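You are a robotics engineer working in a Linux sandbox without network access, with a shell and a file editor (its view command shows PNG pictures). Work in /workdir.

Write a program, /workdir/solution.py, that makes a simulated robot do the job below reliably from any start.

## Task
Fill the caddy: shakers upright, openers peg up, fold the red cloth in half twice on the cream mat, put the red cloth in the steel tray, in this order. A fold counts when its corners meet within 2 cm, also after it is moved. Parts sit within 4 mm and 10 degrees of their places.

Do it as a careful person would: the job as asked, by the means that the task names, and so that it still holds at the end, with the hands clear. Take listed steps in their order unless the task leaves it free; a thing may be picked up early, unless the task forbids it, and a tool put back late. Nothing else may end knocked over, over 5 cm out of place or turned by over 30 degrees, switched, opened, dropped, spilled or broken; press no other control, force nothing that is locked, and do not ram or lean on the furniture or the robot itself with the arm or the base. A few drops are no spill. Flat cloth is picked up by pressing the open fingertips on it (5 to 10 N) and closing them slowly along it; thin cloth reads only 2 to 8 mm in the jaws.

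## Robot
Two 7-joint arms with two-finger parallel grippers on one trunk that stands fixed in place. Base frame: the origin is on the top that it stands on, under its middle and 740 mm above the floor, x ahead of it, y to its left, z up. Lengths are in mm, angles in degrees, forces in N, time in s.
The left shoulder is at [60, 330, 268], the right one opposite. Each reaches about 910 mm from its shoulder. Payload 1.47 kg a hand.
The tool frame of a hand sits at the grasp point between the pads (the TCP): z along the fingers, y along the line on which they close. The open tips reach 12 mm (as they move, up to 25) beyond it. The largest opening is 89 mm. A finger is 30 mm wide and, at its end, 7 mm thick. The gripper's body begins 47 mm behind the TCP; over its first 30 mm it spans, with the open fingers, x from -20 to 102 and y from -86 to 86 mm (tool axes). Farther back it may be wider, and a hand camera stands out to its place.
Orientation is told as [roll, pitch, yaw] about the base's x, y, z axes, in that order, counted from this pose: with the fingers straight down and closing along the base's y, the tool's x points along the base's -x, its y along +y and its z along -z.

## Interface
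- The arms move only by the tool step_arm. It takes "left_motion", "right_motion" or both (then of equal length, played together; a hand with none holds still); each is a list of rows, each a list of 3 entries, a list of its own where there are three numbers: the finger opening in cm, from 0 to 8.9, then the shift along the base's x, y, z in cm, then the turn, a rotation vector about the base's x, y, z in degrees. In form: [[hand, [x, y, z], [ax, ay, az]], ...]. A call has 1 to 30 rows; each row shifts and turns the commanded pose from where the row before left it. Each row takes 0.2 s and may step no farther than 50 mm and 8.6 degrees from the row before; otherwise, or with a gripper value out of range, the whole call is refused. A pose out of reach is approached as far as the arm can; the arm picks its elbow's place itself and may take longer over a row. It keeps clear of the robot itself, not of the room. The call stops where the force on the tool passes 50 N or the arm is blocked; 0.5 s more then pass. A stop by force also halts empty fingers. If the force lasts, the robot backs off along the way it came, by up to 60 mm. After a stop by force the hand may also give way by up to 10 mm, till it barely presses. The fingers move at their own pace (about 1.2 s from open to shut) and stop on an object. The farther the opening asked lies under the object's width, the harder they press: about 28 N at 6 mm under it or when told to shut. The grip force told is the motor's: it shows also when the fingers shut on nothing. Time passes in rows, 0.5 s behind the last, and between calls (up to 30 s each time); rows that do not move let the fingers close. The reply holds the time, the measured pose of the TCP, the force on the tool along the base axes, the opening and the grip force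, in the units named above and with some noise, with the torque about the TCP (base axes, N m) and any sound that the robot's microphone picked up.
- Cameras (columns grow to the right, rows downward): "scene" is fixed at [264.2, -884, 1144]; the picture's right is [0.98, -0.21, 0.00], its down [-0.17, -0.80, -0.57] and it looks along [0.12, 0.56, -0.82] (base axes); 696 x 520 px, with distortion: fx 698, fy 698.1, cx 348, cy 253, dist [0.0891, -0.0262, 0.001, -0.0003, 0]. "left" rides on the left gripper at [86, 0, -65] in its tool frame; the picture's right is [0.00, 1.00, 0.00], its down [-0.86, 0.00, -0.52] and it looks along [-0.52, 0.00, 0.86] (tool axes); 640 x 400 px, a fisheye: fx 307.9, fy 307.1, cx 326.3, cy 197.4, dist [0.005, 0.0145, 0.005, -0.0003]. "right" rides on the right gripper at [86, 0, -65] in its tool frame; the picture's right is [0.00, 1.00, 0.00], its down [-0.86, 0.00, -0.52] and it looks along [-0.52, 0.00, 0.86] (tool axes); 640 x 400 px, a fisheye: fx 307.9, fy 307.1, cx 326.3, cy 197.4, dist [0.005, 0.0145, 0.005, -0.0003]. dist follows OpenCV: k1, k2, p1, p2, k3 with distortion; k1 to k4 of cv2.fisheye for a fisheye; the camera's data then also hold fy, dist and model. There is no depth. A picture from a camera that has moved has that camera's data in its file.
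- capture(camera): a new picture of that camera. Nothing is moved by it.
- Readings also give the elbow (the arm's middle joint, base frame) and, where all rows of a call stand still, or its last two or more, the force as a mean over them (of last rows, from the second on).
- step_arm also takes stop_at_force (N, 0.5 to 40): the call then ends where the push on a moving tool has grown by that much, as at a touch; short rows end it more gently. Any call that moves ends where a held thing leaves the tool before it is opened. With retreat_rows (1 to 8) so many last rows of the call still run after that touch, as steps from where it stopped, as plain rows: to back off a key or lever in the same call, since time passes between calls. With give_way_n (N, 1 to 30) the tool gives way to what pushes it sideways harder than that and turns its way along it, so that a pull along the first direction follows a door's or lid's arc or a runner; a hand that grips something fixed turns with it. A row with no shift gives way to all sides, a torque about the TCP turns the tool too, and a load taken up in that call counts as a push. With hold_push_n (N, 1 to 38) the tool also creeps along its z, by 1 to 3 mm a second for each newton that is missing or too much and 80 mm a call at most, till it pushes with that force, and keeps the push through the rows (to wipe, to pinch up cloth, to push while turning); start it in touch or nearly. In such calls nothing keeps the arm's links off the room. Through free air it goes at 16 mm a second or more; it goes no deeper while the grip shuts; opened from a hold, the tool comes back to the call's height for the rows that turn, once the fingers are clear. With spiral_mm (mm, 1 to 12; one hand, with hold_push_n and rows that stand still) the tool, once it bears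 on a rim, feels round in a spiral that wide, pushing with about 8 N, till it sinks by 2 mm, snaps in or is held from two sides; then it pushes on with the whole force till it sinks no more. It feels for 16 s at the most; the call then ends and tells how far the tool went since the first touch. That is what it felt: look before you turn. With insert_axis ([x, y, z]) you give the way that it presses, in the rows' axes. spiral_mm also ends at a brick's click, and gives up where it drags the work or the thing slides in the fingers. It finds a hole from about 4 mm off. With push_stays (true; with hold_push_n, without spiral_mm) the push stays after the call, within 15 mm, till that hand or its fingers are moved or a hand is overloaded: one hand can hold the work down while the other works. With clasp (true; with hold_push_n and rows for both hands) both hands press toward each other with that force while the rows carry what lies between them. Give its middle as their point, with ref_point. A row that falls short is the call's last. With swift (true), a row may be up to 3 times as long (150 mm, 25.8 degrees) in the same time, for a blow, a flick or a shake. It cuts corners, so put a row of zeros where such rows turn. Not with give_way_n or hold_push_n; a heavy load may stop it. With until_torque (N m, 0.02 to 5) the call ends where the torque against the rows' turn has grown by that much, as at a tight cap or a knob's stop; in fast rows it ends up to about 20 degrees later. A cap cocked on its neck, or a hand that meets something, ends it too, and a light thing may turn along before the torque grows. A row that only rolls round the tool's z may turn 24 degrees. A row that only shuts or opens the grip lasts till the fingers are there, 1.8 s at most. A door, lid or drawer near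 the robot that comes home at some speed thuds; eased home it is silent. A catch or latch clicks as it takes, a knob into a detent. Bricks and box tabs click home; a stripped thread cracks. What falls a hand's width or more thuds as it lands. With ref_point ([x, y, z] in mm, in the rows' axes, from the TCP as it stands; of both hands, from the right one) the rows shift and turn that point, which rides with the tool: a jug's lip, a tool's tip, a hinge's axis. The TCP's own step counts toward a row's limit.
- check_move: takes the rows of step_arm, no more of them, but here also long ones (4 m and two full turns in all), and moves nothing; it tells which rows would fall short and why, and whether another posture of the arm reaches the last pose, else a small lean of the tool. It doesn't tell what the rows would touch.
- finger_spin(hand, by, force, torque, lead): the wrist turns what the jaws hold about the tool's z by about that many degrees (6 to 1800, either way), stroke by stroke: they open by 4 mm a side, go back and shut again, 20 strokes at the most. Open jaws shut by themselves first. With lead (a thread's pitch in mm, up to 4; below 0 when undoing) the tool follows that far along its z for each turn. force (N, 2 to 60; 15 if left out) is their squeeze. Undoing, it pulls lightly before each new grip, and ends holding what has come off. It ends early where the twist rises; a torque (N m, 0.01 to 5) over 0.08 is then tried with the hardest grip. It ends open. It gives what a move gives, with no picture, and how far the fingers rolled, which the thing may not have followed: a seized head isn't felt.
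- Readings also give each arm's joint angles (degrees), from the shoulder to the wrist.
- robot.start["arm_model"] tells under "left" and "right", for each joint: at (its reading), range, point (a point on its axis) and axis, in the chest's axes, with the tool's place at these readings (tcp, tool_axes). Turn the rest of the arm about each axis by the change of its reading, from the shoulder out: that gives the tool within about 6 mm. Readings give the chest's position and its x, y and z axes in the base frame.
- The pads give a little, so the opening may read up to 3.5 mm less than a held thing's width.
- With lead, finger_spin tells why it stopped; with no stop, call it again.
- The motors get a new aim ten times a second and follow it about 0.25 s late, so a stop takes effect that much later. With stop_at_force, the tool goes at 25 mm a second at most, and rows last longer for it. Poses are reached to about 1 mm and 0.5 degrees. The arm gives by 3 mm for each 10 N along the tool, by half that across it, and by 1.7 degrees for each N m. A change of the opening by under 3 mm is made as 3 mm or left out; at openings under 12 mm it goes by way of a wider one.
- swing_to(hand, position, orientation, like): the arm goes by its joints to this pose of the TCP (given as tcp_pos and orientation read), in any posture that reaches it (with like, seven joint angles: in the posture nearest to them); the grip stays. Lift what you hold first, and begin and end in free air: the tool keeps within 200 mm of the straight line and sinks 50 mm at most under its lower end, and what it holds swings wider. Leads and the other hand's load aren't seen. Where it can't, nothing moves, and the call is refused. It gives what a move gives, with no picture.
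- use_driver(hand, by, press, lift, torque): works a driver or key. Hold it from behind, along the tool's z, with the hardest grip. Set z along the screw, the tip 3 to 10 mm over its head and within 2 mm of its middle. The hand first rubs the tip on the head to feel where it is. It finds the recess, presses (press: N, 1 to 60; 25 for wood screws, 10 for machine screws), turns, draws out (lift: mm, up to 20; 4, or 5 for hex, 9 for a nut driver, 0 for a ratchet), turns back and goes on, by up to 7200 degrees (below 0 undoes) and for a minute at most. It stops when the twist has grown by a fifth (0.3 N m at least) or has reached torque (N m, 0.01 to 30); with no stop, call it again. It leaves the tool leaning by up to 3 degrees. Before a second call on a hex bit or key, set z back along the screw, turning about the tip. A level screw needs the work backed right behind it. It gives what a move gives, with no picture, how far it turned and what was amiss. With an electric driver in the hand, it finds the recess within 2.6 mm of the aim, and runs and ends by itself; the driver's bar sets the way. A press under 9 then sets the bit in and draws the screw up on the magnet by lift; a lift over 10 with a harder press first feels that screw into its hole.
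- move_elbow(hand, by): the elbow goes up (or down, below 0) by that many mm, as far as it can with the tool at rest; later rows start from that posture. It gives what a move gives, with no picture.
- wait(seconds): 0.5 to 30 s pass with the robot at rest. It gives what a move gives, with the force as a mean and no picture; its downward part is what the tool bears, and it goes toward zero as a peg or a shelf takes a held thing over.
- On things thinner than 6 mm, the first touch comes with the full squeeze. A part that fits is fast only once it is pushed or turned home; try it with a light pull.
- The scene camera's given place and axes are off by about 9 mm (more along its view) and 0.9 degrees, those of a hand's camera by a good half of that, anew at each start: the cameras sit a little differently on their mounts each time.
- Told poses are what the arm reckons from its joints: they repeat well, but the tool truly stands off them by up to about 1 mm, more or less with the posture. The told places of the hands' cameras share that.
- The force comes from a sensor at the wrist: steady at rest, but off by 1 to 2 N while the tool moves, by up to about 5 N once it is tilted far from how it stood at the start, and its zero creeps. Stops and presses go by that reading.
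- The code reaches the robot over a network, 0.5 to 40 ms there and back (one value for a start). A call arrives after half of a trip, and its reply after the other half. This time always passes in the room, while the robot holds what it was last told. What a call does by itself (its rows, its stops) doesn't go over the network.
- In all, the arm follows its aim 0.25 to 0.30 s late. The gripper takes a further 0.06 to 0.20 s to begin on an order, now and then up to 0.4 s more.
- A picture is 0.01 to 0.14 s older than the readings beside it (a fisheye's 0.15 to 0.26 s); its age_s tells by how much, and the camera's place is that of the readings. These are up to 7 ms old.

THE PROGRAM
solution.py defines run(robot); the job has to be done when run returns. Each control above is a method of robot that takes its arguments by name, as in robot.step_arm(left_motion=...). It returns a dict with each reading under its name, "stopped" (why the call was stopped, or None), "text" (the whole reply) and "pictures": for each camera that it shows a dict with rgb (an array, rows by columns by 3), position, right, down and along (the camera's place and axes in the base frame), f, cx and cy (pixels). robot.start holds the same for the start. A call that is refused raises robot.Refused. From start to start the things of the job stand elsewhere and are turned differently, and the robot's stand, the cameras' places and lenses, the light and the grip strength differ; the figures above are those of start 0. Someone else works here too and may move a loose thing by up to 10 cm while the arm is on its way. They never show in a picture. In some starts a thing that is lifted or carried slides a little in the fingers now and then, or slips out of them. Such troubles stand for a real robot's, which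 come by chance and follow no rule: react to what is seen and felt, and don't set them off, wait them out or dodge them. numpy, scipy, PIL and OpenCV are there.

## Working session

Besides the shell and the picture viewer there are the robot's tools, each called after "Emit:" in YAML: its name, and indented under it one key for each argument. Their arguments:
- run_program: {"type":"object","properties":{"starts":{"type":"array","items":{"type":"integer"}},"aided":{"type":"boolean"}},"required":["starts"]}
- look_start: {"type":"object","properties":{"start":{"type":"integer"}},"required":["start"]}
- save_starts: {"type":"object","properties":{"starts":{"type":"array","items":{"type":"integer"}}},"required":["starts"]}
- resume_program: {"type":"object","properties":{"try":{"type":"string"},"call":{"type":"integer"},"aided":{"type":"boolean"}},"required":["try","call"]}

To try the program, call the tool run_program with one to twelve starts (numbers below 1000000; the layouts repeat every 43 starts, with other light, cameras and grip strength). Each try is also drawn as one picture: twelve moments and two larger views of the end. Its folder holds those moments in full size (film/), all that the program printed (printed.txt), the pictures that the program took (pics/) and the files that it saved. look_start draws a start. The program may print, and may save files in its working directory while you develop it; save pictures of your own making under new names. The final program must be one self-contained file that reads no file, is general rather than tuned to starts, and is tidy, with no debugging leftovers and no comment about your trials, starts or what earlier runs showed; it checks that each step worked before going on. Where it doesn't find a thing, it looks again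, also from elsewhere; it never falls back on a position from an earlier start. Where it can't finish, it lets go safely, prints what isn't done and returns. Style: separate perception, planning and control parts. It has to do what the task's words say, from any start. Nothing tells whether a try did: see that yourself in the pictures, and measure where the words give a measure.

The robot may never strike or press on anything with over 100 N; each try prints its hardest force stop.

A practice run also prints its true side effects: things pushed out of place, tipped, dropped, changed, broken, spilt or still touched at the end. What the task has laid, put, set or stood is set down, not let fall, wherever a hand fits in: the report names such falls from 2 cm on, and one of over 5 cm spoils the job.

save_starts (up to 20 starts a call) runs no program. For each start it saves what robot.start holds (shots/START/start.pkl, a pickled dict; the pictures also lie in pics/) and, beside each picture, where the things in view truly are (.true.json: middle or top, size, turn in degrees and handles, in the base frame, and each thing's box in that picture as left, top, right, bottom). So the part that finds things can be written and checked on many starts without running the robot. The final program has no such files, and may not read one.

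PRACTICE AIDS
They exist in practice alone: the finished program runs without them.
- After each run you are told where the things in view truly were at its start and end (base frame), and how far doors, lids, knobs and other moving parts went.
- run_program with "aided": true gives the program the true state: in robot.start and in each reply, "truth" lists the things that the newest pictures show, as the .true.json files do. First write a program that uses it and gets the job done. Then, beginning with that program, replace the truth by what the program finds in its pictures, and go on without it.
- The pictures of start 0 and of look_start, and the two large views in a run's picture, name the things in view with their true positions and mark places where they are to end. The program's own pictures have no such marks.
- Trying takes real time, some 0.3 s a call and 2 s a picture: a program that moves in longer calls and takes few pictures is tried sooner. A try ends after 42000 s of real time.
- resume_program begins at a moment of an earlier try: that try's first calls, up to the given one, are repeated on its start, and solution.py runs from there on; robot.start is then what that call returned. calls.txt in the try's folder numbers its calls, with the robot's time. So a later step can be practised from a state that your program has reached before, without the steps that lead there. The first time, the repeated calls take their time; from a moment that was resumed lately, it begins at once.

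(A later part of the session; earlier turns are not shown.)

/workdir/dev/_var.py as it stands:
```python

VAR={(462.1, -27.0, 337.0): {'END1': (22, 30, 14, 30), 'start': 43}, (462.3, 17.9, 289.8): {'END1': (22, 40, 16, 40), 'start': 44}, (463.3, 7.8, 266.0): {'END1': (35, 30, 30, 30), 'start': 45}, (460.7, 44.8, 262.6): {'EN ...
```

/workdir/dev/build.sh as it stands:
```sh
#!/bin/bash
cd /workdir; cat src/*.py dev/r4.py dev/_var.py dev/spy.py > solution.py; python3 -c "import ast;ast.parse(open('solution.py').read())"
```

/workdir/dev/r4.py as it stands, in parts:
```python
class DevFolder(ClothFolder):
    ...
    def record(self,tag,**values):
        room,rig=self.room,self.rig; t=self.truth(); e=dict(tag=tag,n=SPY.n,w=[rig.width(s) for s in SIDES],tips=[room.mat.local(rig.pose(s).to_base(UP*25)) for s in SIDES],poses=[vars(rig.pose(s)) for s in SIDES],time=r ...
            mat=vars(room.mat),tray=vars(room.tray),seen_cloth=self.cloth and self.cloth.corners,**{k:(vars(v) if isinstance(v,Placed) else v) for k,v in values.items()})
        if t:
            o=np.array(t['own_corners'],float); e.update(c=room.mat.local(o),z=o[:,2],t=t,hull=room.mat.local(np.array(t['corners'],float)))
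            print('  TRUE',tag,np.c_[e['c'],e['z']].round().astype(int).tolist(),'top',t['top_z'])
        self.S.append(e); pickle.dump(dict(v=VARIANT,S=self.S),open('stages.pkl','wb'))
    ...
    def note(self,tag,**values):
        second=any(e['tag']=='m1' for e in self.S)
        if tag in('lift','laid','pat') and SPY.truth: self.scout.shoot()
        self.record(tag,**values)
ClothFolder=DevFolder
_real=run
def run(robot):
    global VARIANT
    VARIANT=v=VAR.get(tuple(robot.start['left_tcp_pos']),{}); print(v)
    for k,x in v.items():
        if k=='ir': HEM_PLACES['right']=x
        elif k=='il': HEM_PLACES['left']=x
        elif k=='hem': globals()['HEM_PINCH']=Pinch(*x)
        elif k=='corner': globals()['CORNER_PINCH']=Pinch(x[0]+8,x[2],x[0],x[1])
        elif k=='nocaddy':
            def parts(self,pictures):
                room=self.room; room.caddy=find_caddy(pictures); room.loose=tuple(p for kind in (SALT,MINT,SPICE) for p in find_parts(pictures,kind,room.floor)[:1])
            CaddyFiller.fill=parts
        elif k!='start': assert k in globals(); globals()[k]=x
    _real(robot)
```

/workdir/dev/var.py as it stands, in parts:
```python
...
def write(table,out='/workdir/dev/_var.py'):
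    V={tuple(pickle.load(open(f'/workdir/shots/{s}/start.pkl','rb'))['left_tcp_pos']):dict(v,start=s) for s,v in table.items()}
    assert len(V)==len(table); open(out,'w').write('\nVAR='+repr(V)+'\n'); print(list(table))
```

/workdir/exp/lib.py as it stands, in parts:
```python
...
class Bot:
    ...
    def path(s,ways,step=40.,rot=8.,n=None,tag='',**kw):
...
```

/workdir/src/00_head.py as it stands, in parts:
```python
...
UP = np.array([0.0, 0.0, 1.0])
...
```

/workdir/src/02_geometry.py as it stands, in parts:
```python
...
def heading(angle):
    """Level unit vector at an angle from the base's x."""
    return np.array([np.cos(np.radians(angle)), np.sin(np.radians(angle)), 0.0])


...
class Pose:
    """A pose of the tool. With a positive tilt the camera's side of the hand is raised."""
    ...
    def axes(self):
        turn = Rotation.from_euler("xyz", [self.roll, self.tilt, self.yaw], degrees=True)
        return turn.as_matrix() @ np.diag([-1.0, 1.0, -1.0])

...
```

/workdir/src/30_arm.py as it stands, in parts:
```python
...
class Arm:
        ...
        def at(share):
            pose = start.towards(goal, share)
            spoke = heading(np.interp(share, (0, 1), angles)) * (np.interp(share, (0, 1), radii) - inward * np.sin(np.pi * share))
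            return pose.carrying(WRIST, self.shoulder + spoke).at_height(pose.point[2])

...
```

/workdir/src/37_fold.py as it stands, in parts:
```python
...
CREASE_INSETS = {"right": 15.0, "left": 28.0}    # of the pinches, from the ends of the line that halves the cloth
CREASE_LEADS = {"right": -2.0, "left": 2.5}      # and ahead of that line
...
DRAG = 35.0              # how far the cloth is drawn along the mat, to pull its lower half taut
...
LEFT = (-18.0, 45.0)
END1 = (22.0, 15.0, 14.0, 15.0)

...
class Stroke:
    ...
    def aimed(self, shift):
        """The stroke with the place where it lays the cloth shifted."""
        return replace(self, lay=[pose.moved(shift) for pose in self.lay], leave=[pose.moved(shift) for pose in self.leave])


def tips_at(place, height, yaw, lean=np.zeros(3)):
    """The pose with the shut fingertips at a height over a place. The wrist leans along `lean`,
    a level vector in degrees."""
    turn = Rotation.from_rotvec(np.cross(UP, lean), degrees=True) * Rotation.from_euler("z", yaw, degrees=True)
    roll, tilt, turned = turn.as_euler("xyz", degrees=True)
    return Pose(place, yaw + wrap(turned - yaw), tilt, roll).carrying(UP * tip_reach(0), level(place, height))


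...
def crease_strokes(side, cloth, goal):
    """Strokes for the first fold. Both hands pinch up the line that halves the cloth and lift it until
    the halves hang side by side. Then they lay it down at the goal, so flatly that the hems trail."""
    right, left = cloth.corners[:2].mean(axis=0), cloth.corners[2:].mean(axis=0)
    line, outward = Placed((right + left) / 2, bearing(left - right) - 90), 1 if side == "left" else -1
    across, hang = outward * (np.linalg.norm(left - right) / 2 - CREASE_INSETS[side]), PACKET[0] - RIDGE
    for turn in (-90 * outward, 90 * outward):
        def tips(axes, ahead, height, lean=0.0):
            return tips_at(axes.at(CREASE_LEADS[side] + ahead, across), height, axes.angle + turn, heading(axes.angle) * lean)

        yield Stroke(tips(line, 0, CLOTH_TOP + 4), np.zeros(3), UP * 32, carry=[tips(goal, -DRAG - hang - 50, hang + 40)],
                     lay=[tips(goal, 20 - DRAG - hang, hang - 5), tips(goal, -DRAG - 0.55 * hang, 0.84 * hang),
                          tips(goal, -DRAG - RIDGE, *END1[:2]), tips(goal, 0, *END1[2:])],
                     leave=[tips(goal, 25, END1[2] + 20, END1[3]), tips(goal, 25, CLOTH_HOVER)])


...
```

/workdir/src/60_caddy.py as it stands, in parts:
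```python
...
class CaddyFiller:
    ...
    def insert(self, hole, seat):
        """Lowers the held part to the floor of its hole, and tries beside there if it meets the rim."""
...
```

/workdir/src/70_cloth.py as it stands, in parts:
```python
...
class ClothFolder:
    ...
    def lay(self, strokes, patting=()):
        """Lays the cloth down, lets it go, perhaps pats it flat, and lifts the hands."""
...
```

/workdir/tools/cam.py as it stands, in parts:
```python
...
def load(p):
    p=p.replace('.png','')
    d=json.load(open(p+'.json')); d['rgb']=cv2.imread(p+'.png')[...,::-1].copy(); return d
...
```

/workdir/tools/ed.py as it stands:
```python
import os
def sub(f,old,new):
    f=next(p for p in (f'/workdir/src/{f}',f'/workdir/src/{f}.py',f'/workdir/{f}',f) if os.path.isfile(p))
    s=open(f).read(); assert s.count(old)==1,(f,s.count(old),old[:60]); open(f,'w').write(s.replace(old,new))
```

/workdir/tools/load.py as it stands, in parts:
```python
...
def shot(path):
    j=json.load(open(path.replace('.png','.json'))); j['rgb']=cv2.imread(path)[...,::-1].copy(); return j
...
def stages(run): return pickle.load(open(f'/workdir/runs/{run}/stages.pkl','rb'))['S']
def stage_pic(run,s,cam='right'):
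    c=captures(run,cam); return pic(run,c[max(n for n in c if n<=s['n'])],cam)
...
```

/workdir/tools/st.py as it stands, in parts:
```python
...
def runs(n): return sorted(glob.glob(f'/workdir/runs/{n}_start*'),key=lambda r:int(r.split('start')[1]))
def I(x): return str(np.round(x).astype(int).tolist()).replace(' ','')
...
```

```bash
cd /workdir; cat > /tmp/t.py <<'E'
import sys; sys.path.insert(0,'/workdir/tools')
from load import *
from st import runs,I
for n in ('026','027','028','029'):
  o=[]
  for r in runs(n):
    try: S=pickle.load(open(r+'/stages.pkl','rb'))['S']
    except Exception: continue
    k=[i for i,s in enumerate(S) if s['tag']=='m1']
    if not k: continue
    m=S[k[0]]; p=[i for i,s in enumerate(S) if s['tag']=='pre' and i>k[0]]
    if not p or 'c' not in m: continue
    s=S[p[0]]; c=s['c']; w=S[p[0]+1]['w'][0] if len(S)>p[0]+1 else 0
    o.append(f"{r.split('start')[1]}:{'' if w>4 else 'FAIL'}w{w} tip{I(s['tips'][0]-c[2])} d{I(c[1]-c[2])} z{I(s['z'][1:3])}")
  print(n,' | '.join(o))
E
python3 /tmp/t.py
```

```text
026 0:FAILw0.0 tip[11,141] d[-6,4] z[8,5] | 1:FAILw3.1 tip[12,145] d[-7,4] z[8,5] | 2:FAILw2.7 tip[11,147] d[-6,2] z[8,5] | 3:FAILw3.6 tip[9,139] d[-7,3] z[8,5] | 4:FAILw3.6 tip[11,141] d[-6,1] z[8,5] | 5:FAILw3.3 tip[14,149] d[-6,3] z[8,5] | 9:FAILw0.3 tip[12,141] d[-6,4] z[6,5] | 12:FAILw2.8 tip[9,145] d[-6,4] z[8,5] | 13:w24.8 tip[11,154] d[-6,5] z[8,5] | 14:FAILw3.4 tip[11,140] d[-7,3] z[8,5] | 22:FAILw2.8 tip[14,147] d[-9,4] z[8,5] | 23:FAILw0.8 tip[12,150] d[-8,4] z[8,5]
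027 0:w7.2 tip[15,13] d[-7,3] z[8,5] | 1:w6.7 tip[22,11] d[-5,1] z[6,5] | 2:w6.8 tip[23,11] d[-7,2] z[7,5] | 3:w6.4 tip[10,14] d[-9,5] z[8,5] | 4:w6.8 tip[17,13] d[-9,5] z[7,5] | 5:FAILw2.7 tip[13,4] d[-6,-7] z[7,5] | 9:w6.4 tip[18,9] d[-5,1] z[8,5] | 12:w6.8 tip[23,11] d[-6,4] z[7,5] | 13:w6.9 tip[19,14] d[-7,4] z[6,5] | 14:w7.2 tip[18,12] d[-8,4] z[8,5] | 22:w6.9 tip[17,16] d[-8,5] z[7,5] | 23:w6.7 tip[15,13] d[-11,5] z[7,5]
028 0:w6.8 tip[21,11] d[-8,2] z[8,5] | 1:w6.7 tip[23,13] d[-6,1] z[7,5] | 2:w6.8 tip[19,11] d[-7,3] z[8,5] | 3:w6.8 tip[18,12] d[-6,3] z[8,5] | 4:w8.1 tip[19,12] d[-8,3] z[8,5] | 5:FAILw2.7 tip[24,8] d[-4,-2] z[8,5] | 9:w6.7 tip[18,12] d[-8,4] z[7,5] | 12:w7.2 tip[19,12] d[-7,3] z[8,5] | 13:w6.9 tip[21,12] d[-6,2] z[8,5] | 14:w6.5 tip[22,10] d[-4,3] z[8,5] | 22:w6.9 tip[25,7] d[-3,1] z[8,5] | 23:FAILw1.9 tip[20,12] d[-7,4] z[7,5]
029 43:w7.2 tip[22,14] d[-5,3] z[7,5] | 44:w6.6 tip[22,12] d[-6,3] z[8,5] | 46:w6.8 tip[17,14] d[-11,4] z[7,5] | 47:w6.9 tip[14,13] d[-11,3] z[7,5] | 48:FAILw2.7 tip[21,11] d[-5,4] z[8,5] | 49:w6.7 tip[19,11] d[-5,3] z[8,5] | 50:w7.6 tip[21,13] d[-6,3] z[8,5] | 56:w24.3 tip[12,13] d[-13,4] z[7,5] | 57:w6.4 tip[18,13] d[-8,2] z[8,5]
```

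```bash
cd /workdir; for s in 48 56 49; do echo == $s; awk '/TRUE m1/{f=1} f&&/TRUE pre/{g=1} g{print; n++} n>7{exit}' runs/029_start$s/out.txt | sed 's/ j\[[^]]*\]//g' | cut -c1-290; done; cat > /tmp/v.py <<'E'
import sys; sys.path.insert(0,'/workdir/tools')
from load import *
ims=[]
for run in ('029_start48','029_start49'):
    S=stages(run); k=[i for i,s in enumerate(S) if s['tag']=='m1'][0]
    ims.append(np.hstack([stage_pic(run,s).shot['rgb'][...,::-1] for s in S[k+1:k+3]]))
cv2.imwrite('/tmp/v.png',np.vstack(ims))
E
python3 /tmp/v.py
```

```text
== 48
  TRUE pre [[-45, 157, 6], [-46, -125, 8], [-41, -129, 5], [-33, 154, 5]] top 20.0
#140 [285.8] step_arm16 {'hold_push_n': 6.0} l p[513.6, -134.2, 33.5] o[-4.0, 0.4, 179.9] F[-0.2, -1.3, 9.0] w6.0 g15.8 | r p[360.6, -119.5, 30.8] o[4.0, 0.1, -0.4] F[2.1, -1.9, 5.7] w2.7 g5.2 (64s)
#141 [286.7] step_arm2  l p[513.6, -134.2, 33.5] o[-4.0, 0.4, 179.9] F[0.0, -1.3, 8.9] w6.0 g16.1 | r p[360.6, -119.5, 30.8] o[4.0, 0.0, -0.4] F[2.2, -1.9, 5.7] w2.7 g5.9 (21s)
#142 [287.8] step_arm3  l p[512.6, -125.1, 54.2] o[-4.3, 0.2, 179.8] F[-0.4, -0.1, -0.2] w2.4 g7.9 | r p[358.6, -114.5, 55.5] o[3.9, 0.3, -0.4] F[1.1, -0.1, -0.8] w2.7 g5.3 (21s)
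#143 capture right
  TRUE lift [[-63, 152, 6], [-40, -92, 39], [-34, -128, 5], [-51, 149, 5]] top 42.0
#144 [289.0] step_arm3  l p[512.8, -137.9, 33.1] o[-4.3, 0.2, 179.9] F[-0.5, 1.1, 4.1] w2.4 g6.9 | r p[359.1, -126.6, 32.0] o[3.9, 0.4, -0.4] F[0.8, 0.1, 0.1] w2.7 g5.5 (20s)
#145 [290.7] step_arm6  l p[511.4, -151.6, 36.9] o[-4.0, 0.1, 179.4] F[0.1, -0.2, -0.3] w60.0 g0.0 | r p[357.7, -141.2, 38.7] o[3.7, -0.1, -0.4] F[0.6, 0.0, -0.3] w59.7 g0.1 (22s)
== 56
  TRUE pre [[29, 156, 5], [25, -127, 7], [38, -130, 5], [44, 151, 5]] top 21.0
#425 [878.6] step_arm16 {'hold_push_n': 6.0} l p[507.4, 102.3, 30.6] o[-3.6, 0.2, -135.7] F[0.5, -1.5, 6.0] w0.3 g1.3 | r p[386.2, 8.8, 30.9] o[3.8, -0.3, 44.3] F[-0.4, -2.2, 7.5] w6.9 g19.4 (69s)
#426 [879.5] step_arm2  l p[507.4, 102.3, 30.6] o[-3.6, 0.2, -135.7] F[0.4, -1.5, 6.0] w0.3 g0.9 | r p[385.9, 8.5, 31.0] o[3.8, -0.3, 44.3] F[0.6, -0.9, 4.8] w6.9 g19.2 (20s)
#427 [880.5] step_arm3  l p[501.6, 107.5, 54.2] o[-3.8, 0.2, -135.7] F[0.1, -0.1, 0.3] w0.0 g0.0 | r p[380.9, 11.7, 55.5] o[3.8, -0.2, 44.3] F[-0.5, -1.4, 0.4] w6.3 g19.0 (20s) STOP stopped in row 3 (left hand): the held thing left the tool; the commanded p
! Trying again, because a move was stopped: stopped in row 3 (left hand): the held thing left the tool; the commanded pose is now the measured one.
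#428 [881.3] step_arm1  l p[501.8, 107.3, 45.4] o[-3.9, 0.2, -135.7] F[0.8, -0.7, 0.9] w0.0 g0.0 | r p[380.4, 11.7, 44.6] o[3.8, -0.1, 44.3] F[-0.5, -1.2, 0.7] w6.3 g19.0 (12s)
#429 [882.8] step_arm1  l p[501.1, 108.0, 44.9] o[-3.9, 0.2, -135.7] F[0.1, -0.4, 0.4] w24.9 g0.1 | r p[380.5, 11.5, 44.6] o[3.8, -0.1, 44.3] F[-0.6, -1.4, 0.5] w24.3 g0.0 (23s)
#430 [884.4] step_arm5  l p[501.0, 107.7, 144.9] o[-3.9, 0.2, -135.7] F[0.1, -0.2, 0.3] w24.9 g0.1 | r p[380.4, 11.9, 145.7] o[3.8, -0.2, 44.3] F[-0.3, -1.2, 0.8] w24.3 g0.1 (17s)
== 49
  TRUE pre [[-109, 155, 6], [-114, -127, 8], [-109, -130, 5], [-99, 152, 5]] top 20.0
#141 [298.0] step_arm16 {'hold_push_n': 6.0} l p[492.7, -133.5, 30.7] o[-3.5, 0.0, 178.7] F[-0.6, -0.9, 5.8] w2.3 g10.6 | r p[340.2, -117.1, 31.9] o[4.4, 0.0, -1.1] F[0.8, -1.1, 6.5] w6.7 g17.8 (63s)
#142 [299.0] step_arm2  l p[492.6, -132.9, 30.6] o[-3.5, 0.0, 178.7] F[-0.5, -0.8, 5.6] w2.3 g10.7 | r p[340.2, -116.9, 31.9] o[4.4, 0.0, -1.1] F[0.6, -1.2, 7.0] w6.7 g17.3 (23s)
#143 [300.1] step_arm3  l p[492.5, -124.3, 52.9] o[-3.8, 0.0, 178.6] F[-0.1, 0.1, -0.4] w2.3 g10.2 | r p[338.7, -112.0, 56.1] o[4.2, 0.2, -1.1] F[0.4, 0.4, -0.2] w6.7 g17.4 (23s)
#144 capture right
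  TRUE lift [[-111, 154, 6], [-112, -93, 33], [-104, -93, 27], [-100, 151, 5]] top 49.0
#145 [302.9] step_arm11  l p[493.4, 58.6, 103.2] o[14.6, -0.1, 178.6] F[-0.4, 0.1, 0.0] w2.3 g10.5 | r p[339.3, 72.3, 101.5] o[-15.2, 0.0, -1.3] F[0.1, 0.5, -0.2] w6.3 g16.4 (57s)
#146 capture right
```

View /tmp/v.png

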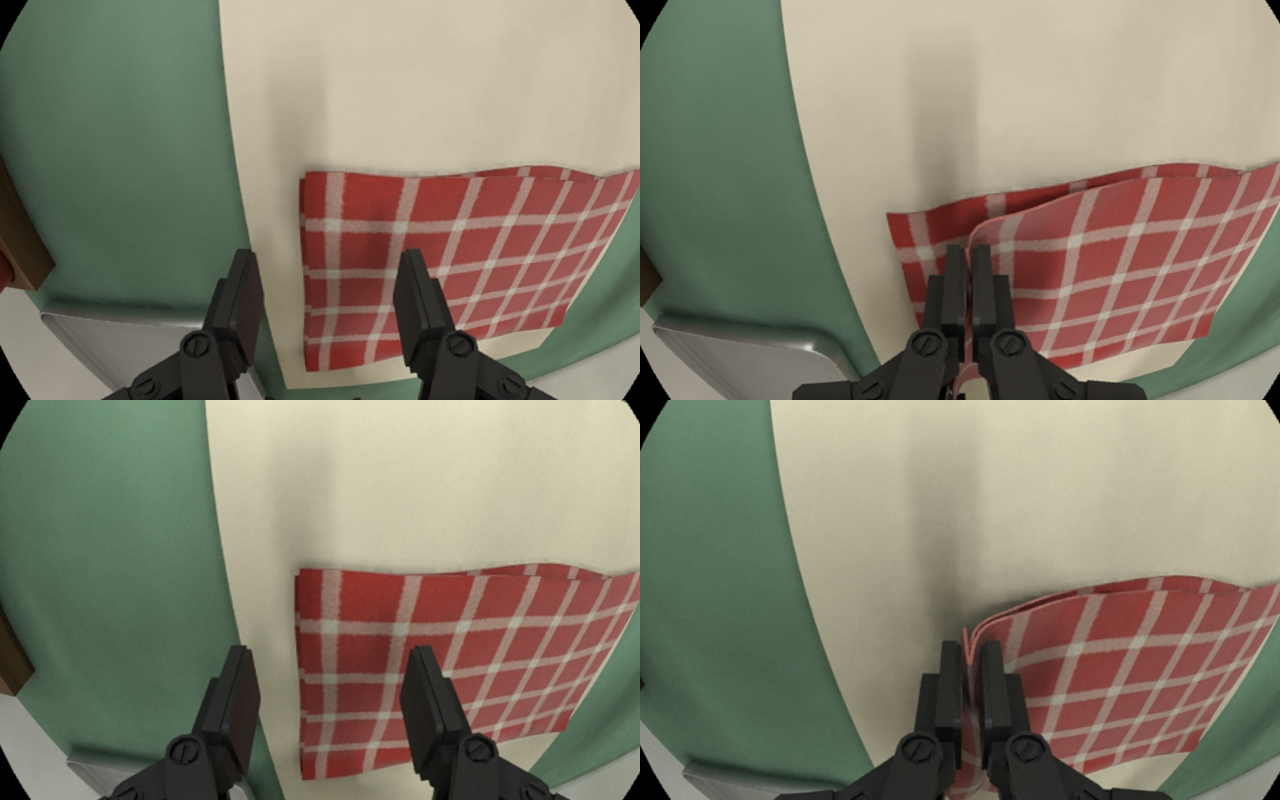

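```bash
cd /workdir; cat > /tmp/t.py <<'E'
import sys; sys.path.insert(0,'/workdir/tools')
from load import *
from st import runs,I
for n in ('020','021','022','023','024','025'):
  o=[]
  for r in runs(n):
    try: D=pickle.load(open(r+'/stages.pkl','rb')); S=D['S']
    except Exception: continue
    k=[i for i,s in enumerate(S) if s['tag']=='m1']
    if not k: continue
    m=S[k[0]]; p=[i for i,s in enumerate(S) if s['tag']=='pre' and i>k[0]]
    if not p or 'c' not in m or len(S)<=p[0]+1: continue
    s=S[p[0]]; c=s['c']; w=S[p[0]+1]['w']; P=Pose(**s['poses'][0]); lean=np.degrees(np.arccos(-P.axes[2,2]))
    o.append(f"{r.split('start')[1]}:{'' if w[0]>4 else 'F'}{w[0]}/{w[1]} t{I(s['tips'][0]-c[2])}d{I(c[1]-c[2])}l{lean:.0f}o{s['w'][0]:.0f}{str(D['v'].get('hem','')).replace(' ','')}")
  print(n,' | '.join(o))
E
python3 /tmp/t.py
```

```text
020 
021 
022 0:F2.1/2.1 t[24,7]d[-4,1]l7o37(24,7,6,10) | 2:F2.4/2.4 t[19,6]d[-3,4]l5o34(24,5,6,10) | 4:F2.0/2.0 t[16,8]d[-5,1]l7o36(24,7,6,10) | 7:F1.9/2.4 t[15,9]d[-6,4]l7o36(27,7,6,10) | 9:F2.0/2.3 t[18,9]d[-4,2]l7o37(24,7,10,10) | 12:F2.0/2.4 t[15,10]d[-4,4]l7o37(27,7,10,10) | 13:F2.8/2.8 t[-185,17]d[-382,2]l0o48(27,9,6,10) | 14:F1.9/1.9 t[19,9]d[-3,2]l7o37(24,9,6,10)
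023 0:7.6/2.5 t[18,13]d[-5,3]l4o46 | 1:7.6/2.3 t[27,13]d[-5,3]l4o46 | 3:F2.4/2.0 t[41,10]d[-4,4]l6o46 | 4:F2.3/2.9 t[53,9]d[-6,3]l9o46 | 5:F2.1/2.4 t[56,11]d[-4,3]l6o46 | 8:F2.3/24.4 t[77,7]d[-4,4]l4o46 | 9:F2.0/2.3 t[69,6]d[-3,3]l11o46 | 13:F2.0/2.0 t[66,9]d[-6,3]l11o46
024 0:F2.9/2.5 t[26,-10]d[-7,-20]l4o48 | 1:F3.1/2.3 t[16,10]d[-2,2]l4o54(33,4,6,21) | 2:6.0/2.4 t[24,10]d[-4,1]l4o48 | 3:F3.2/2.4 t[20,12]d[-5,3]l4o48 | 4:6.0/2.3 t[19,10]d[-4,1]l4o48 | 5:F2.7/2.4 t[11,-5]d[-19,-15]l4o48 | 9:F3.2/2.9 t[18,16]d[-6,7]l4o48 | 12:4.8/2.4 t[20,12]d[-2,2]l4o48 | 13:13.2/2.4 t[18,13]d[-8,5]l4o48(34,4,6,14) | 14:13.3/2.7 t[21,10]d[-3,2]l4o48 | 23:F3.5/2.4 t[29,9]d[0,4]l4o48
025 1:F2.7/2.3 t[9,141]d[-10,1]l20o44 | 2:4.1/7.1 t[16,139]d[-8,2]l12o44 | 3:4.8/2.4 t[3,139]d[-6,3]l30o44 | 4:F2.9/2.3 t[8,143]d[-18,6]l12o44 | 5:F2.7/2.4 t[6,144]d[-19,5]l30o44 | 9:F3.5/2.3 t[9,142]d[-6,4]l20o38 | 12:25.2/24.8 t[10,143]d[-16,6]l20o44 | 13:F2.8/7.6 t[12,143]d[-14,4]l20o52 | 14:F2.7/2.7 t[5,141]d[-11,4]l20o44 | 22:F2.8/2.4 t[18,144]d[-11,5]l20o44
```

```bash
cd /workdir; python3 - <<'E'
import sys; sys.path.insert(0,'dev'); sys.path.insert(0,'tools'); import var
from ed import sub
sub('37_fold','''    for turn in (-90 * outward, 90 * outward):
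        def tips(axes, ahead, height, lean=0.0):
            return tips_at(axes.at(CREASE_LEADS[side] + ahead, across), height, axes.angle + turn, heading(axes.angle) * lean)
''','''    for slant, turn in itertools.product(CREASE_LEANS, (-90 * outward, 90 * outward)):
        def tips(axes, ahead, height, lean=0.0):
            return tips_at(axes.at(CREASE_LEADS[side] + ahead, across), height, axes.angle + turn, heading(axes.angle) * lean)
''')
sub('37_fold','''*END1[:2]), tips(goal, 0, *END1[2:])],
                     leave=[tips(goal, 25, END1[2] + 20, END1[3]),''','''END1[0], slant), tips(goal, 0, END1[1], slant)],
                     leave=[tips(goal, 25, 34, slant),''')
sub('37_fold','END1 = (22.0, 15.0, 14.0, 15.0)','END1 = (22.0, 14.0)\nCREASE_LEANS = (15.0,)')
sub('dev/r4.py',"        elif k=='il':","        elif k=='cl': CREASE_INSETS['left']=x\n        elif k=='stop': pass\n        elif k=='il':")
sub('dev/r4.py',"        self.record(tag,**values)\n","        self.record(tag,**values)\n        if tag=='lift' and second and VARIANT.get('stop'): raise SystemExit\n")
A=dict(END1=(16,9),CREASE_LEANS=(30,15)); B=dict(END1=(14,8)); C=dict(A,cl=15); D=dict(B,cl=15); E=dict(CREASE_LEANS=(30,15),cl=15); F=dict(B,DRAG=60)
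H=[(48,6,36,4),(48,10,36,4),(48,10,36,3),(48,10,36,5),(48,6,36,5),(48,6,36,3),(48,15,36,4),(48,15,36,3),(56,10,44,3.3),(56,6,44,3.3),(48,10,36,4),(48,4,36,4)]
S=[6,8,11,15,16,17,18,21,29,30,35,41]
var.write({s:dict(v,hem=h,ir=38,nocaddy=1,stop=1) for s,v,h in zip(S,[A,B,C,D,E,F,A,C,B,E,F,D],H)})
E
dev/build.sh; python3 tools/p.py "END1=(16,9);CREASE_LEANS=(30,15)" 6 18 "END1=(14,8);CREASE_LEANS=(15,);DRAG=60" 17 35
```

```text
[6, 8, 11, 15, 16, 17, 18, 21, 29, 30, 35, 41]
END1=(16,9);CREASE_LEANS=(30,15)
6 [429. -20.] 0 end [140.  10.] 34.6s [-16,-6,93] [-13,-5,94] | 1.5 [-16,2,-100] [60,72,64] | [27,-3,-21]
18 [379. -20.] 0 end [140.  10.] 35.7s [-21,-7,94] [-15,-5,94] | 1.5 [-26,6,-103] [52,71,69] | [19,-3,-18]
END1=(14,8);CREASE_LEANS=(15,);DRAG=60
17 NONE
35 NONE
```

```bash
cd /workdir; python3 - <<'E'
import sys; sys.path.insert(0,'dev'); sys.path.insert(0,'tools'); import var
from ed import sub
sub('37_fold','END1 = (22.0, 14.0)\n','END1 = (22.0, 14.0)\nSINK = 0.0\n')
sub('70_cloth','        self.lay(strokes)\n','        self.lay({side: stroke.aimed(-UP * SINK) for side, stroke in strokes.items()})\n')
A=dict(SINK=5,CREASE_LEANS=(30,15)); B=dict(SINK=6.5); C=dict(A,cl=15); D=dict(B,cl=15); E=dict(CREASE_LEANS=(30,15),cl=15); F=dict(B,DRAG=60)
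H=[(48,6,36,4),(48,10,36,4),(48,10,36,3),(48,10,36,5),(48,6,36,5),(48,6,36,3),(48,15,36,4),(48,15,36,3),(56,10,44,3.3),(56,6,44,3.3),(48,10,36,4),(48,4,36,4)]
S=[6,8,11,15,16,17,18,21,29,30,35,41]
var.write({s:dict(v,hem=h,ir=38,nocaddy=1,stop=1) for s,v,h in zip(S,[A,B,C,D,E,F,A,C,B,E,F,D],H)})
E
dev/build.sh; python3 tools/p.py "DRAG=60" 17 35
```

```text
[6, 8, 11, 15, 16, 17, 18, 21, 29, 30, 35, 41]
DRAG=60
17 [429. -20.] 0 end [140.  10.] 5.6s [-10,-4,93] [-6,-3,93] | 1.5 [-16,2,-101] [59,72,64] | [27,-3,-21]
35 [379.  30.] 0 end [140.  10.] 5.0s [-20,-7,95] [-25,-8,94] | 1.9 [-21,3,-101] [47,74,67] | [25,-3,-14]
```

Emit:
run_program:
  starts: [6,8,11,15,16,17,18,21,29,30,35,41]
  aided: true

```text
start 6: the program ran to its end; ended at 176 s after 82 calls; force stops 0; side effects: none; picture: runs/030_start6/film.png
truly, at the start (base frame, mm): stall caddy middle [262.0, -405.0, 16.0], turned 177.0 degrees; salt shaker middle [196.0, -304.0, 37.0], turned 40.0 degrees; peg opener middle [279.0, -235.0, 9.0], turned -71.0 degrees; mint shaker middle [290.0, -309.0, 37.0], turned 117.0 degrees; peg opener middle [448.0, -225.0, 9.0], turned -94.0 degrees; spice shaker middle [448.0, -294.0, 37.0], turned -125.0 degrees; red cloth middle [410.0, -15.0, 5.0], its own corners [[213.0, 131.0, 5.0], [215.0, -151.0, 6.0], [598.0, -155.0, 5.0], [596.0, 128.0, 5.0]], 100% lying open; cream mat top [429.0, -20.0, 4.0], turned -90.0 degrees; tray top [642.0, -319.0, 4.0], turned 0.0 degrees; steel tray middle [642.0, -319.0, 10.0], turned 0.0 degrees
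truly, at the end (base frame, mm): stall caddy middle [262.0, -405.0, 16.0], turned 177.0 degrees; salt shaker middle [196.0, -304.0, 37.0], turned 40.0 degrees; peg opener middle [279.0, -235.0, 9.0], turned -71.0 degrees; mint shaker middle [290.0, -309.0, 37.0], turned 117.0 degrees; peg opener middle [448.0, -225.0, 9.0], turned -94.0 degrees; spice shaker middle [448.0, -294.0, 37.0], turned -125.0 degrees; red cloth middle [483.0, -24.0, 6.0], its own corners [[378.0, 120.0, 6.0], [390.0, -162.0, 6.0], [417.0, -173.0, 5.0], [386.0, 107.0, 5.0]], 53% lying open; cream mat top [429.0, -20.0, 4.0], turned -90.0 degrees; tray top [642.0, -319.0, 4.0], turned 0.0 degrees; steel tray middle [642.0, -319.0, 10.0], turned 0.0 degrees
! Trying again, because the hands cannot get at the cloth.
! Trying again, because the hands cannot get at the cloth.
! Trying again, because the hands cannot get at the cloth.
! Trying again, because the hands cannot get at the cloth.
Not done: folding the cloth and putting it in the tray, because the cloth did not fold again.

start 8: the program ran to its end; ended at 174 s after 74 calls; force stops 1, the hardest at 53 N; side effects: sk cloth is still touched; picture: runs/030_start8/film.png
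truly, at the start (base frame, mm): stall caddy middle [325.0, -348.0, 16.0], turned 0.0 degrees; salt shaker middle [176.0, -164.0, 37.0], turned -62.0 degrees; peg opener middle [325.0, -231.0, 9.0], turned -115.0 degrees; mint shaker middle [242.0, -257.0, 37.0], turned -93.0 degrees; peg opener middle [389.0, -169.0, 9.0], turned -86.0 degrees; spice shaker middle [445.0, -232.0, 37.0], turned 64.0 degrees; red cloth middle [430.0, 30.0, 5.0], its own corners [[235.0, 179.0, 5.0], [233.0, -104.0, 6.0], [616.0, -113.0, 5.0], [619.0, 170.0, 5.0]], 100% lying open; cream mat top [429.0, 30.0, 4.0], turned -90.0 degrees; tray top [644.0, -270.0, 4.0], turned -3.0 degrees; steel tray middle [644.0, -270.0, 10.0], turned -3.0 degrees
truly, at the end (base frame, mm): stall caddy middle [325.0, -348.0, 16.0], turned 0.0 degrees; salt shaker middle [176.0, -164.0, 37.0], turned -62.0 degrees; peg opener middle [325.0, -231.0, 9.0], turned -115.0 degrees; mint shaker middle [242.0, -257.0, 37.0], turned -93.0 degrees; peg opener middle [389.0, -169.0, 9.0], turned -86.0 degrees; spice shaker middle [445.0, -232.0, 37.0], turned 64.0 degrees; red cloth middle [493.0, 10.0, 10.0], its own corners [[408.0, 161.0, 5.0], [394.0, -87.0, 29.0], [414.0, -81.0, 27.0], [426.0, 156.0, 5.0]], 48% lying open; cream mat top [429.0, 30.0, 4.0], turned -90.0 degrees; tray top [637.0, -254.0, 4.0], turned -7.0 degrees; steel tray middle [637.0, -254.0, 10.0], turned -7.0 degrees
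! Trying again, because a pinch was stopped: stopped in row 14 (left hand): the force on the tool passed its limit at 53 N (the readings are from after the stop); the commanded pose is now the measured one.
!! SystemExit

start 11: the program ran to its end; ended at 141 s after 57 calls; force stops 0; side effects: sk cloth is still touched; picture: runs/030_start11/film.png
truly, at the start (base frame, mm): stall caddy middle [346.0, -347.0, 16.0], turned -1.0 degrees; salt shaker middle [112.0, -132.0, 37.0], turned 43.0 degrees; peg opener middle [216.0, -171.0, 9.0], turned -84.0 degrees; mint shaker middle [353.0, -216.0, 37.0], turned -93.0 degrees; peg opener middle [436.0, -174.0, 9.0], turned -84.0 degrees; spice shaker middle [263.0, -236.0, 37.0], turned -41.0 degrees; red cloth middle [420.0, 36.0, 5.0], its own corners [[220.0, 178.0, 5.0], [228.0, -104.0, 6.0], [611.0, -100.0, 5.0], [603.0, 182.0, 5.0]], 100% lying open; cream mat top [429.0, 30.0, 4.0], turned -90.0 degrees; tray top [632.0, -269.0, 4.0], turned -1.0 degrees; steel tray middle [632.0, -269.0, 10.0], turned -1.0 degrees
truly, at the end (base frame, mm): stall caddy middle [346.0, -347.0, 16.0], turned -1.0 degrees; salt shaker middle [112.0, -132.0, 37.0], turned 43.0 degrees; peg opener middle [216.0, -171.0, 9.0], turned -84.0 degrees; mint shaker middle [353.0, -216.0, 37.0], turned -93.0 degrees; peg opener middle [436.0, -174.0, 9.0], turned -84.0 degrees; spice shaker middle [263.0, -236.0, 37.0], turned -41.0 degrees; red cloth middle [489.0, 37.0, 10.0], its own corners [[394.0, 182.0, 5.0], [398.0, -76.0, 32.0], [406.0, -67.0, 25.0], [412.0, 178.0, 5.0]], 47% lying open; cream mat top [429.0, 30.0, 4.0], turned -90.0 degrees; tray top [632.0, -269.0, 4.0], turned -1.0 degrees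; steel tray middle [632.0, -269.0, 10.0], turned -1.0 degrees
!! SystemExit

start 15: the program ran to its end; ended at 138 s after 58 calls; force stops 0; side effects: sk cloth is still touched; picture: runs/030_start15/film.png
truly, at the start (base frame, mm): stall caddy middle [318.0, -345.0, 16.0], turned -2.0 degrees; salt shaker middle [153.0, -249.0, 37.0], turned 119.0 degrees; peg opener middle [291.0, -239.0, 9.0], turned -66.0 degrees; mint shaker middle [165.0, -134.0, 37.0], turned -78.0 degrees; peg opener middle [376.0, -167.0, 9.0], turned -87.0 degrees; spice shaker middle [403.0, -232.0, 37.0], turned -115.0 degrees; red cloth middle [423.0, 33.0, 5.0], its own corners [[221.0, 172.0, 5.0], [233.0, -110.0, 6.0], [616.0, -100.0, 5.0], [604.0, 182.0, 5.0]], 100% lying open; cream mat top [429.0, 30.0, 4.0], turned -90.0 degrees; tray top [637.0, -264.0, 4.0], turned -1.0 degrees; steel tray middle [637.0, -264.0, 10.0], turned -1.0 degrees
truly, at the end (base frame, mm): stall caddy middle [318.0, -345.0, 16.0], turned -2.0 degrees; salt shaker middle [153.0, -249.0, 37.0], turned 119.0 degrees; peg opener middle [291.0, -239.0, 9.0], turned -66.0 degrees; mint shaker middle [165.0, -134.0, 37.0], turned -78.0 degrees; peg opener middle [376.0, -167.0, 9.0], turned -87.0 degrees; spice shaker middle [403.0, -232.0, 37.0], turned -115.0 degrees; red cloth middle [498.0, 34.0, 11.0], its own corners [[402.0, 178.0, 5.0], [404.0, -77.0, 32.0], [414.0, -70.0, 26.0], [421.0, 174.0, 5.0]], 47% lying open; cream mat top [429.0, 30.0, 4.0], turned -90.0 degrees; tray top [637.0, -264.0, 4.0], turned -1.0 degrees; steel tray middle [637.0, -264.0, 10.0], turned -1.0 degrees
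!! SystemExit

start 16: the program ran to its end; ended at 143 s after 57 calls; force stops 0; side effects: sk cloth is still touched; picture: runs/030_start16/film.png
truly, at the start (base frame, mm): stall caddy middle [334.0, -333.0, 16.0], turned 5.0 degrees; salt shaker middle [247.0, -253.0, 37.0], turned 14.0 degrees; peg opener middle [212.0, -174.0, 9.0], turned -118.0 degrees; mint shaker middle [82.0, -167.0, 37.0], turned -36.0 degrees; peg opener middle [406.0, -193.0, 9.0], turned -89.0 degrees; spice shaker middle [326.0, -237.0, 37.0], turned -90.0 degrees; red cloth middle [446.0, 32.0, 5.0], its own corners [[251.0, 180.0, 5.0], [250.0, -103.0, 6.0], [633.0, -110.0, 5.0], [634.0, 173.0, 5.0]], 100% lying open; cream mat top [429.0, 30.0, 4.0], turned -90.0 degrees; tray top [633.0, -263.0, 4.0], turned 1.0 degrees; steel tray middle [633.0, -263.0, 10.0], turned 1.0 degrees
truly, at the end (base frame, mm): stall caddy middle [334.0, -333.0, 16.0], turned 5.0 degrees; salt shaker middle [247.0, -253.0, 37.0], turned 14.0 degrees; peg opener middle [212.0, -174.0, 9.0], turned -118.0 degrees; mint shaker middle [82.0, -167.0, 37.0], turned -36.0 degrees; peg opener middle [406.0, -193.0, 9.0], turned -89.0 degrees; spice shaker middle [326.0, -237.0, 37.0], turned -90.0 degrees; red cloth middle [466.0, 39.0, 11.0], its own corners [[364.0, 176.0, 5.0], [383.0, -68.0, 47.0], [386.0, -63.0, 41.0], [384.0, 179.0, 6.0]], 47% lying open; cream mat top [429.0, 30.0, 4.0], turned -90.0 degrees; tray top [633.0, -263.0, 4.0], turned 1.0 degrees; steel tray middle [633.0, -263.0, 10.0], turned 1.0 degrees
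!! SystemExit

start 17: the program ran to its end; ended at 139 s after 59 calls; force stops 0; side effects: sk cloth is still touched; picture: runs/030_start17/film.png
truly, at the start (base frame, mm): stall caddy middle [288.0, -388.0, 16.0], turned 5.0 degrees; salt shaker middle [161.0, -244.0, 37.0], turned 85.0 degrees; peg opener middle [275.0, -261.0, 9.0], turned -112.0 degrees; mint shaker middle [415.0, -271.0, 37.0], turned 121.0 degrees; peg opener middle [387.0, -217.0, 9.0], turned -89.0 degrees; spice shaker middle [125.0, -159.0, 37.0], turned -82.0 degrees; red cloth middle [447.0, -14.0, 5.0], its own corners [[255.0, 138.0, 5.0], [248.0, -144.0, 6.0], [631.0, -159.0, 5.0], [638.0, 123.0, 5.0]], 100% lying open; cream mat top [429.0, -20.0, 4.0], turned -90.0 degrees; tray top [626.0, -323.0, 4.0], turned 1.0 degrees; steel tray middle [626.0, -323.0, 10.0], turned 1.0 degrees
truly, at the end (base frame, mm): stall caddy middle [288.0, -388.0, 16.0], turned 5.0 degrees; salt shaker middle [161.0, -244.0, 37.0], turned 85.0 degrees; peg opener middle [275.0, -261.0, 9.0], turned -112.0 degrees; mint shaker middle [415.0, -271.0, 37.0], turned 121.0 degrees; peg opener middle [387.0, -217.0, 9.0], turned -89.0 degrees; spice shaker middle [125.0, -159.0, 37.0], turned -82.0 degrees; red cloth middle [479.0, -20.0, 11.0], its own corners [[375.0, 120.0, 5.0], [393.0, -131.0, 62.0], [412.0, -123.0, 29.0], [391.0, 113.0, 5.0]], 46% lying open; cream mat top [429.0, -20.0, 4.0], turned -90.0 degrees; tray top [626.0, -323.0, 4.0], turned 1.0 degrees; steel tray middle [626.0, -323.0, 10.0], turned 1.0 degrees
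!! SystemExit

start 18: the program ran to its end; ended at 145 s after 56 calls; force stops 0; side effects: sk cloth is still touched; picture: runs/030_start18/film.png
truly, at the start (base frame, mm): stall caddy middle [290.0, -371.0, 16.0], turned -1.0 degrees; salt shaker middle [65.0, -128.0, 37.0], turned -85.0 degrees; peg opener middle [177.0, -217.0, 9.0], turned -113.0 degrees; mint shaker middle [281.0, -280.0, 37.0], turned -23.0 degrees; peg opener middle [329.0, -226.0, 9.0], turned -93.0 degrees; spice shaker middle [379.0, -291.0, 37.0], turned -70.0 degrees; red cloth middle [390.0, -28.0, 5.0], its own corners [[195.0, 121.0, 5.0], [193.0, -162.0, 6.0], [576.0, -170.0, 5.0], [578.0, 112.0, 5.0]], 100% lying open; cream mat top [379.0, -20.0, 4.0], turned -90.0 degrees; tray top [579.0, -307.0, 4.0], turned 0.0 degrees; steel tray middle [579.0, -307.0, 10.0], turned 0.0 degrees
truly, at the end (base frame, mm): stall caddy middle [290.0, -371.0, 16.0], turned -1.0 degrees; salt shaker middle [65.0, -128.0, 37.0], turned -85.0 degrees; peg opener middle [177.0, -217.0, 9.0], turned -113.0 degrees; mint shaker middle [281.0, -280.0, 37.0], turned -23.0 degrees; peg opener middle [329.0, -226.0, 9.0], turned -93.0 degrees; spice shaker middle [379.0, -291.0, 37.0], turned -70.0 degrees; red cloth middle [447.0, -13.0, 9.0], its own corners [[357.0, 137.0, 5.0], [345.0, -115.0, 38.0], [373.0, -148.0, 5.0], [371.0, 128.0, 5.0]], 50% lying open; cream mat top [379.0, -20.0, 4.0], turned -90.0 degrees; tray top [579.0, -307.0, 4.0], turned 0.0 degrees; steel tray middle [579.0, -307.0, 10.0], turned 0.0 degrees
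!! SystemExit

start 21: the program ran to its end; ended at 147 s after 62 calls; force stops 0; side effects: sk cloth is still touched; picture: runs/030_start21/film.png
truly, at the start (base frame, mm): stall caddy middle [271.0, -387.0, 16.0], turned 0.0 degrees; salt shaker middle [49.0, -204.0, 37.0], turned -24.0 degrees; peg opener middle [198.0, -228.0, 9.0], turned -88.0 degrees; mint shaker middle [252.0, -312.0, 37.0], turned -89.0 degrees; peg opener middle [349.0, -221.0, 9.0], turned -87.0 degrees; spice shaker middle [335.0, -276.0, 37.0], turned -92.0 degrees; red cloth middle [396.0, -13.0, 5.0], its own corners [[199.0, 133.0, 5.0], [201.0, -150.0, 6.0], [584.0, -153.0, 5.0], [582.0, 130.0, 5.0]], 100% lying open; cream mat top [379.0, -20.0, 4.0], turned -90.0 degrees; tray top [581.0, -305.0, 4.0], turned 6.0 degrees; steel tray middle [581.0, -305.0, 10.0], turned 6.0 degrees
truly, at the end (base frame, mm): stall caddy middle [271.0, -387.0, 16.0], turned 0.0 degrees; salt shaker middle [49.0, -204.0, 37.0], turned -24.0 degrees; peg opener middle [198.0, -228.0, 9.0], turned -88.0 degrees; mint shaker middle [252.0, -312.0, 37.0], turned -89.0 degrees; peg opener middle [349.0, -221.0, 9.0], turned -87.0 degrees; spice shaker middle [335.0, -276.0, 37.0], turned -92.0 degrees; red cloth middle [443.0, -14.0, 10.0], its own corners [[346.0, 131.0, 5.0], [349.0, -123.0, 29.0], [370.0, -116.0, 24.0], [366.0, 125.0, 5.0]], 47% lying open; cream mat top [379.0, -20.0, 4.0], turned -90.0 degrees; tray top [581.0, -305.0, 4.0], turned 6.0 degrees; steel tray middle [581.0, -305.0, 10.0], turned 6.0 degrees
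!! SystemExit

start 29: the program ran to its end; ended at 160 s after 74 calls; force stops 0; side effects: none; picture: runs/030_start29/film.png
truly, at the start (base frame, mm): stall caddy middle [307.0, -428.0, 16.0], turned 179.0 degrees; salt shaker middle [186.0, -348.0, 37.0], turned 63.0 degrees; peg opener middle [239.0, -272.0, 9.0], turned -101.0 degrees; mint shaker middle [325.0, -332.0, 37.0], turned 68.0 degrees; peg opener middle [370.0, -273.0, 9.0], turned -92.0 degrees; spice shaker middle [402.0, -336.0, 37.0], turned 138.0 degrees; red cloth middle [444.0, -81.0, 5.0], its own corners [[250.0, 68.0, 5.0], [247.0, -214.0, 6.0], [630.0, -224.0, 5.0], [633.0, 58.0, 5.0]], 100% lying open; cream mat top [429.0, -70.0, 4.0], turned -90.0 degrees; tray top [610.0, -357.0, 4.0], turned 5.0 degrees
truly, at the end (base frame, mm): stall caddy middle [307.0, -428.0, 16.0], turned 179.0 degrees; salt shaker middle [186.0, -348.0, 37.0], turned 63.0 degrees; peg opener middle [239.0, -272.0, 9.0], turned -101.0 degrees; mint shaker middle [325.0, -332.0, 37.0], turned 68.0 degrees; peg opener middle [370.0, -273.0, 9.0], turned -92.0 degrees; spice shaker middle [402.0, -336.0, 37.0], turned 138.0 degrees; red cloth middle [456.0, -73.0, 7.0], its own corners [[347.0, 65.0, 5.0], [373.0, -217.0, 5.0], [381.0, -218.0, 5.0], [362.0, 63.0, 5.0]], 53% lying open; cream mat top [429.0, -70.0, 4.0], turned -90.0 degrees; tray top [610.0, -357.0, 4.0], turned 5.0 degrees; steel tray middle [610.0, -357.0, 10.0], turned 5.0 degrees
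! Trying again, because the hands cannot get at the cloth.
! Trying again, because the hands cannot get at the cloth.
! Trying again, because the hands cannot get at the cloth.
! Trying again, because the hands cannot get at the cloth.
Not done: folding the cloth and putting it in the tray, because the cloth did not fold again.

start 30: the program ran to its end; ended at 132 s after 51 calls; force stops 0; side effects: sk cloth is still touched; picture: runs/030_start30/film.png
truly, at the start (base frame, mm): stall caddy middle [347.0, -318.0, 16.0], turned 1.0 degrees; salt shaker middle [154.0, -177.0, 37.0], turned 41.0 degrees; peg opener middle [273.0, -243.0, 9.0], turned -86.0 degrees; mint shaker middle [180.0, -328.0, 37.0], turned -4.0 degrees; peg opener middle [345.0, -197.0, 9.0], turned -91.0 degrees; spice shaker middle [444.0, -235.0, 37.0], turned -106.0 degrees; red cloth middle [417.0, 32.0, 5.0], its own corners [[223.0, 182.0, 5.0], [219.0, -100.0, 6.0], [602.0, -112.0, 5.0], [606.0, 171.0, 5.0]], 100% lying open; cream mat top [429.0, 30.0, 4.0], turned -90.0 degrees; tray top [629.0, -267.0, 4.0], turned -1.0 degrees; steel tray middle [629.0, -267.0, 10.0], turned -1.0 degrees
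truly, at the end (base frame, mm): stall caddy middle [347.0, -318.0, 16.0], turned 1.0 degrees; salt shaker middle [154.0, -177.0, 37.0], turned 41.0 degrees; peg opener middle [273.0, -243.0, 9.0], turned -86.0 degrees; mint shaker middle [180.0, -328.0, 37.0], turned -4.0 degrees; peg opener middle [345.0, -197.0, 9.0], turned -91.0 degrees; spice shaker middle [444.0, -235.0, 37.0], turned -106.0 degrees; red cloth middle [469.0, 42.0, 11.0], its own corners [[377.0, 186.0, 7.0], [375.0, -64.0, 36.0], [379.0, -55.0, 29.0], [387.0, 183.0, 5.0]], 46% lying open; cream mat top [429.0, 30.0, 4.0], turned -90.0 degrees; tray top [629.0, -267.0, 4.0], turned -1.0 degrees; steel tray middle [629.0, -267.0, 10.0], turned -1.0 degrees
!! SystemExit

start 35: the program ran to its end; ended at 144 s after 59 calls; force stops 0; side effects: sk cloth is still touched; picture: runs/030_start35/film.png
truly, at the start (base frame, mm): stall caddy middle [288.0, -335.0, 16.0], turned -4.0 degrees; salt shaker middle [203.0, -244.0, 37.0], turned 178.0 degrees; peg opener middle [209.0, -194.0, 9.0], turned -89.0 degrees; mint shaker middle [135.0, -206.0, 37.0], turned 175.0 degrees; peg opener middle [324.0, -166.0, 9.0], turned -88.0 degrees; spice shaker middle [328.0, -222.0, 37.0], turned -91.0 degrees; red cloth middle [366.0, 32.0, 5.0], its own corners [[171.0, 180.0, 5.0], [169.0, -102.0, 6.0], [552.0, -110.0, 5.0], [554.0, 172.0, 5.0]], 100% lying open; cream mat top [379.0, 30.0, 4.0], turned -90.0 degrees; tray top [579.0, -257.0, 4.0], turned 0.0 degrees; steel tray middle [579.0, -257.0, 10.0], turned 0.0 degrees
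truly, at the end (base frame, mm): stall caddy middle [288.0, -335.0, 16.0], turned -4.0 degrees; salt shaker middle [203.0, -244.0, 37.0], turned 178.0 degrees; peg opener middle [209.0, -194.0, 9.0], turned -89.0 degrees; peg opener middle [324.0, -166.0, 9.0], turned -88.0 degrees; spice shaker middle [328.0, -222.0, 37.0], turned -91.0 degrees; red cloth middle [429.0, 30.0, 11.0], its own corners [[331.0, 172.0, 6.0], [338.0, -76.0, 59.0], [355.0, -73.0, 29.0], [338.0, 163.0, 5.0]], 47% lying open; cream mat top [379.0, 30.0, 4.0], turned -90.0 degrees; tray top [579.0, -257.0, 4.0], turned 0.0 degrees; steel tray middle [579.0, -257.0, 10.0], turned 0.0 degrees
!! SystemExit

start 41: the program ran to its end; ended at 159 s after 75 calls; force stops 0; side effects: none; picture: runs/030_start41/film.png
truly, at the start (base frame, mm): stall caddy middle [315.0, -441.0, 16.0], turned -4.0 degrees; salt shaker middle [214.0, -357.0, 37.0], turned 23.0 degrees; peg opener middle [262.0, -269.0, 9.0], turned -92.0 degrees; mint shaker middle [178.0, -256.0, 37.0], turned 86.0 degrees; peg opener middle [387.0, -267.0, 9.0], turned -89.0 degrees; spice shaker middle [322.0, -332.0, 37.0], turned 50.0 degrees; red cloth middle [430.0, -70.0, 5.0], its own corners [[235.0, 79.0, 5.0], [233.0, -204.0, 6.0], [616.0, -213.0, 5.0], [619.0, 70.0, 5.0]], 100% lying open; cream mat top [429.0, -70.0, 4.0], turned -90.0 degrees; tray top [629.0, -357.0, 4.0], turned 0.0 degrees
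truly, at the end (base frame, mm): stall caddy middle [315.0, -441.0, 16.0], turned -4.0 degrees; salt shaker middle [214.0, -357.0, 37.0], turned 23.0 degrees; peg opener middle [262.0, -269.0, 9.0], turned -92.0 degrees; mint shaker middle [178.0, -256.0, 37.0], turned 86.0 degrees; peg opener middle [387.0, -267.0, 9.0], turned -89.0 degrees; spice shaker middle [322.0, -332.0, 37.0], turned 50.0 degrees; red cloth middle [449.0, -71.0, 6.0], its own corners [[344.0, 73.0, 5.0], [354.0, -209.0, 6.0], [379.0, -216.0, 5.0], [361.0, 65.0, 5.0]], 52% lying open; cream mat top [429.0, -70.0, 4.0], turned -90.0 degrees; tray top [629.0, -357.0, 4.0], turned 0.0 degrees; steel tray middle [629.0, -357.0, 10.0], turned 0.0 degrees
! Trying again, because the hands cannot get at the cloth.
! Trying again, because the hands cannot get at the cloth.
! Trying again, because the hands cannot get at the cloth.
! Trying again, because the hands cannot get at the cloth.
Not done: folding the cloth and putting it in the tray, because the cloth did not fold again.
```

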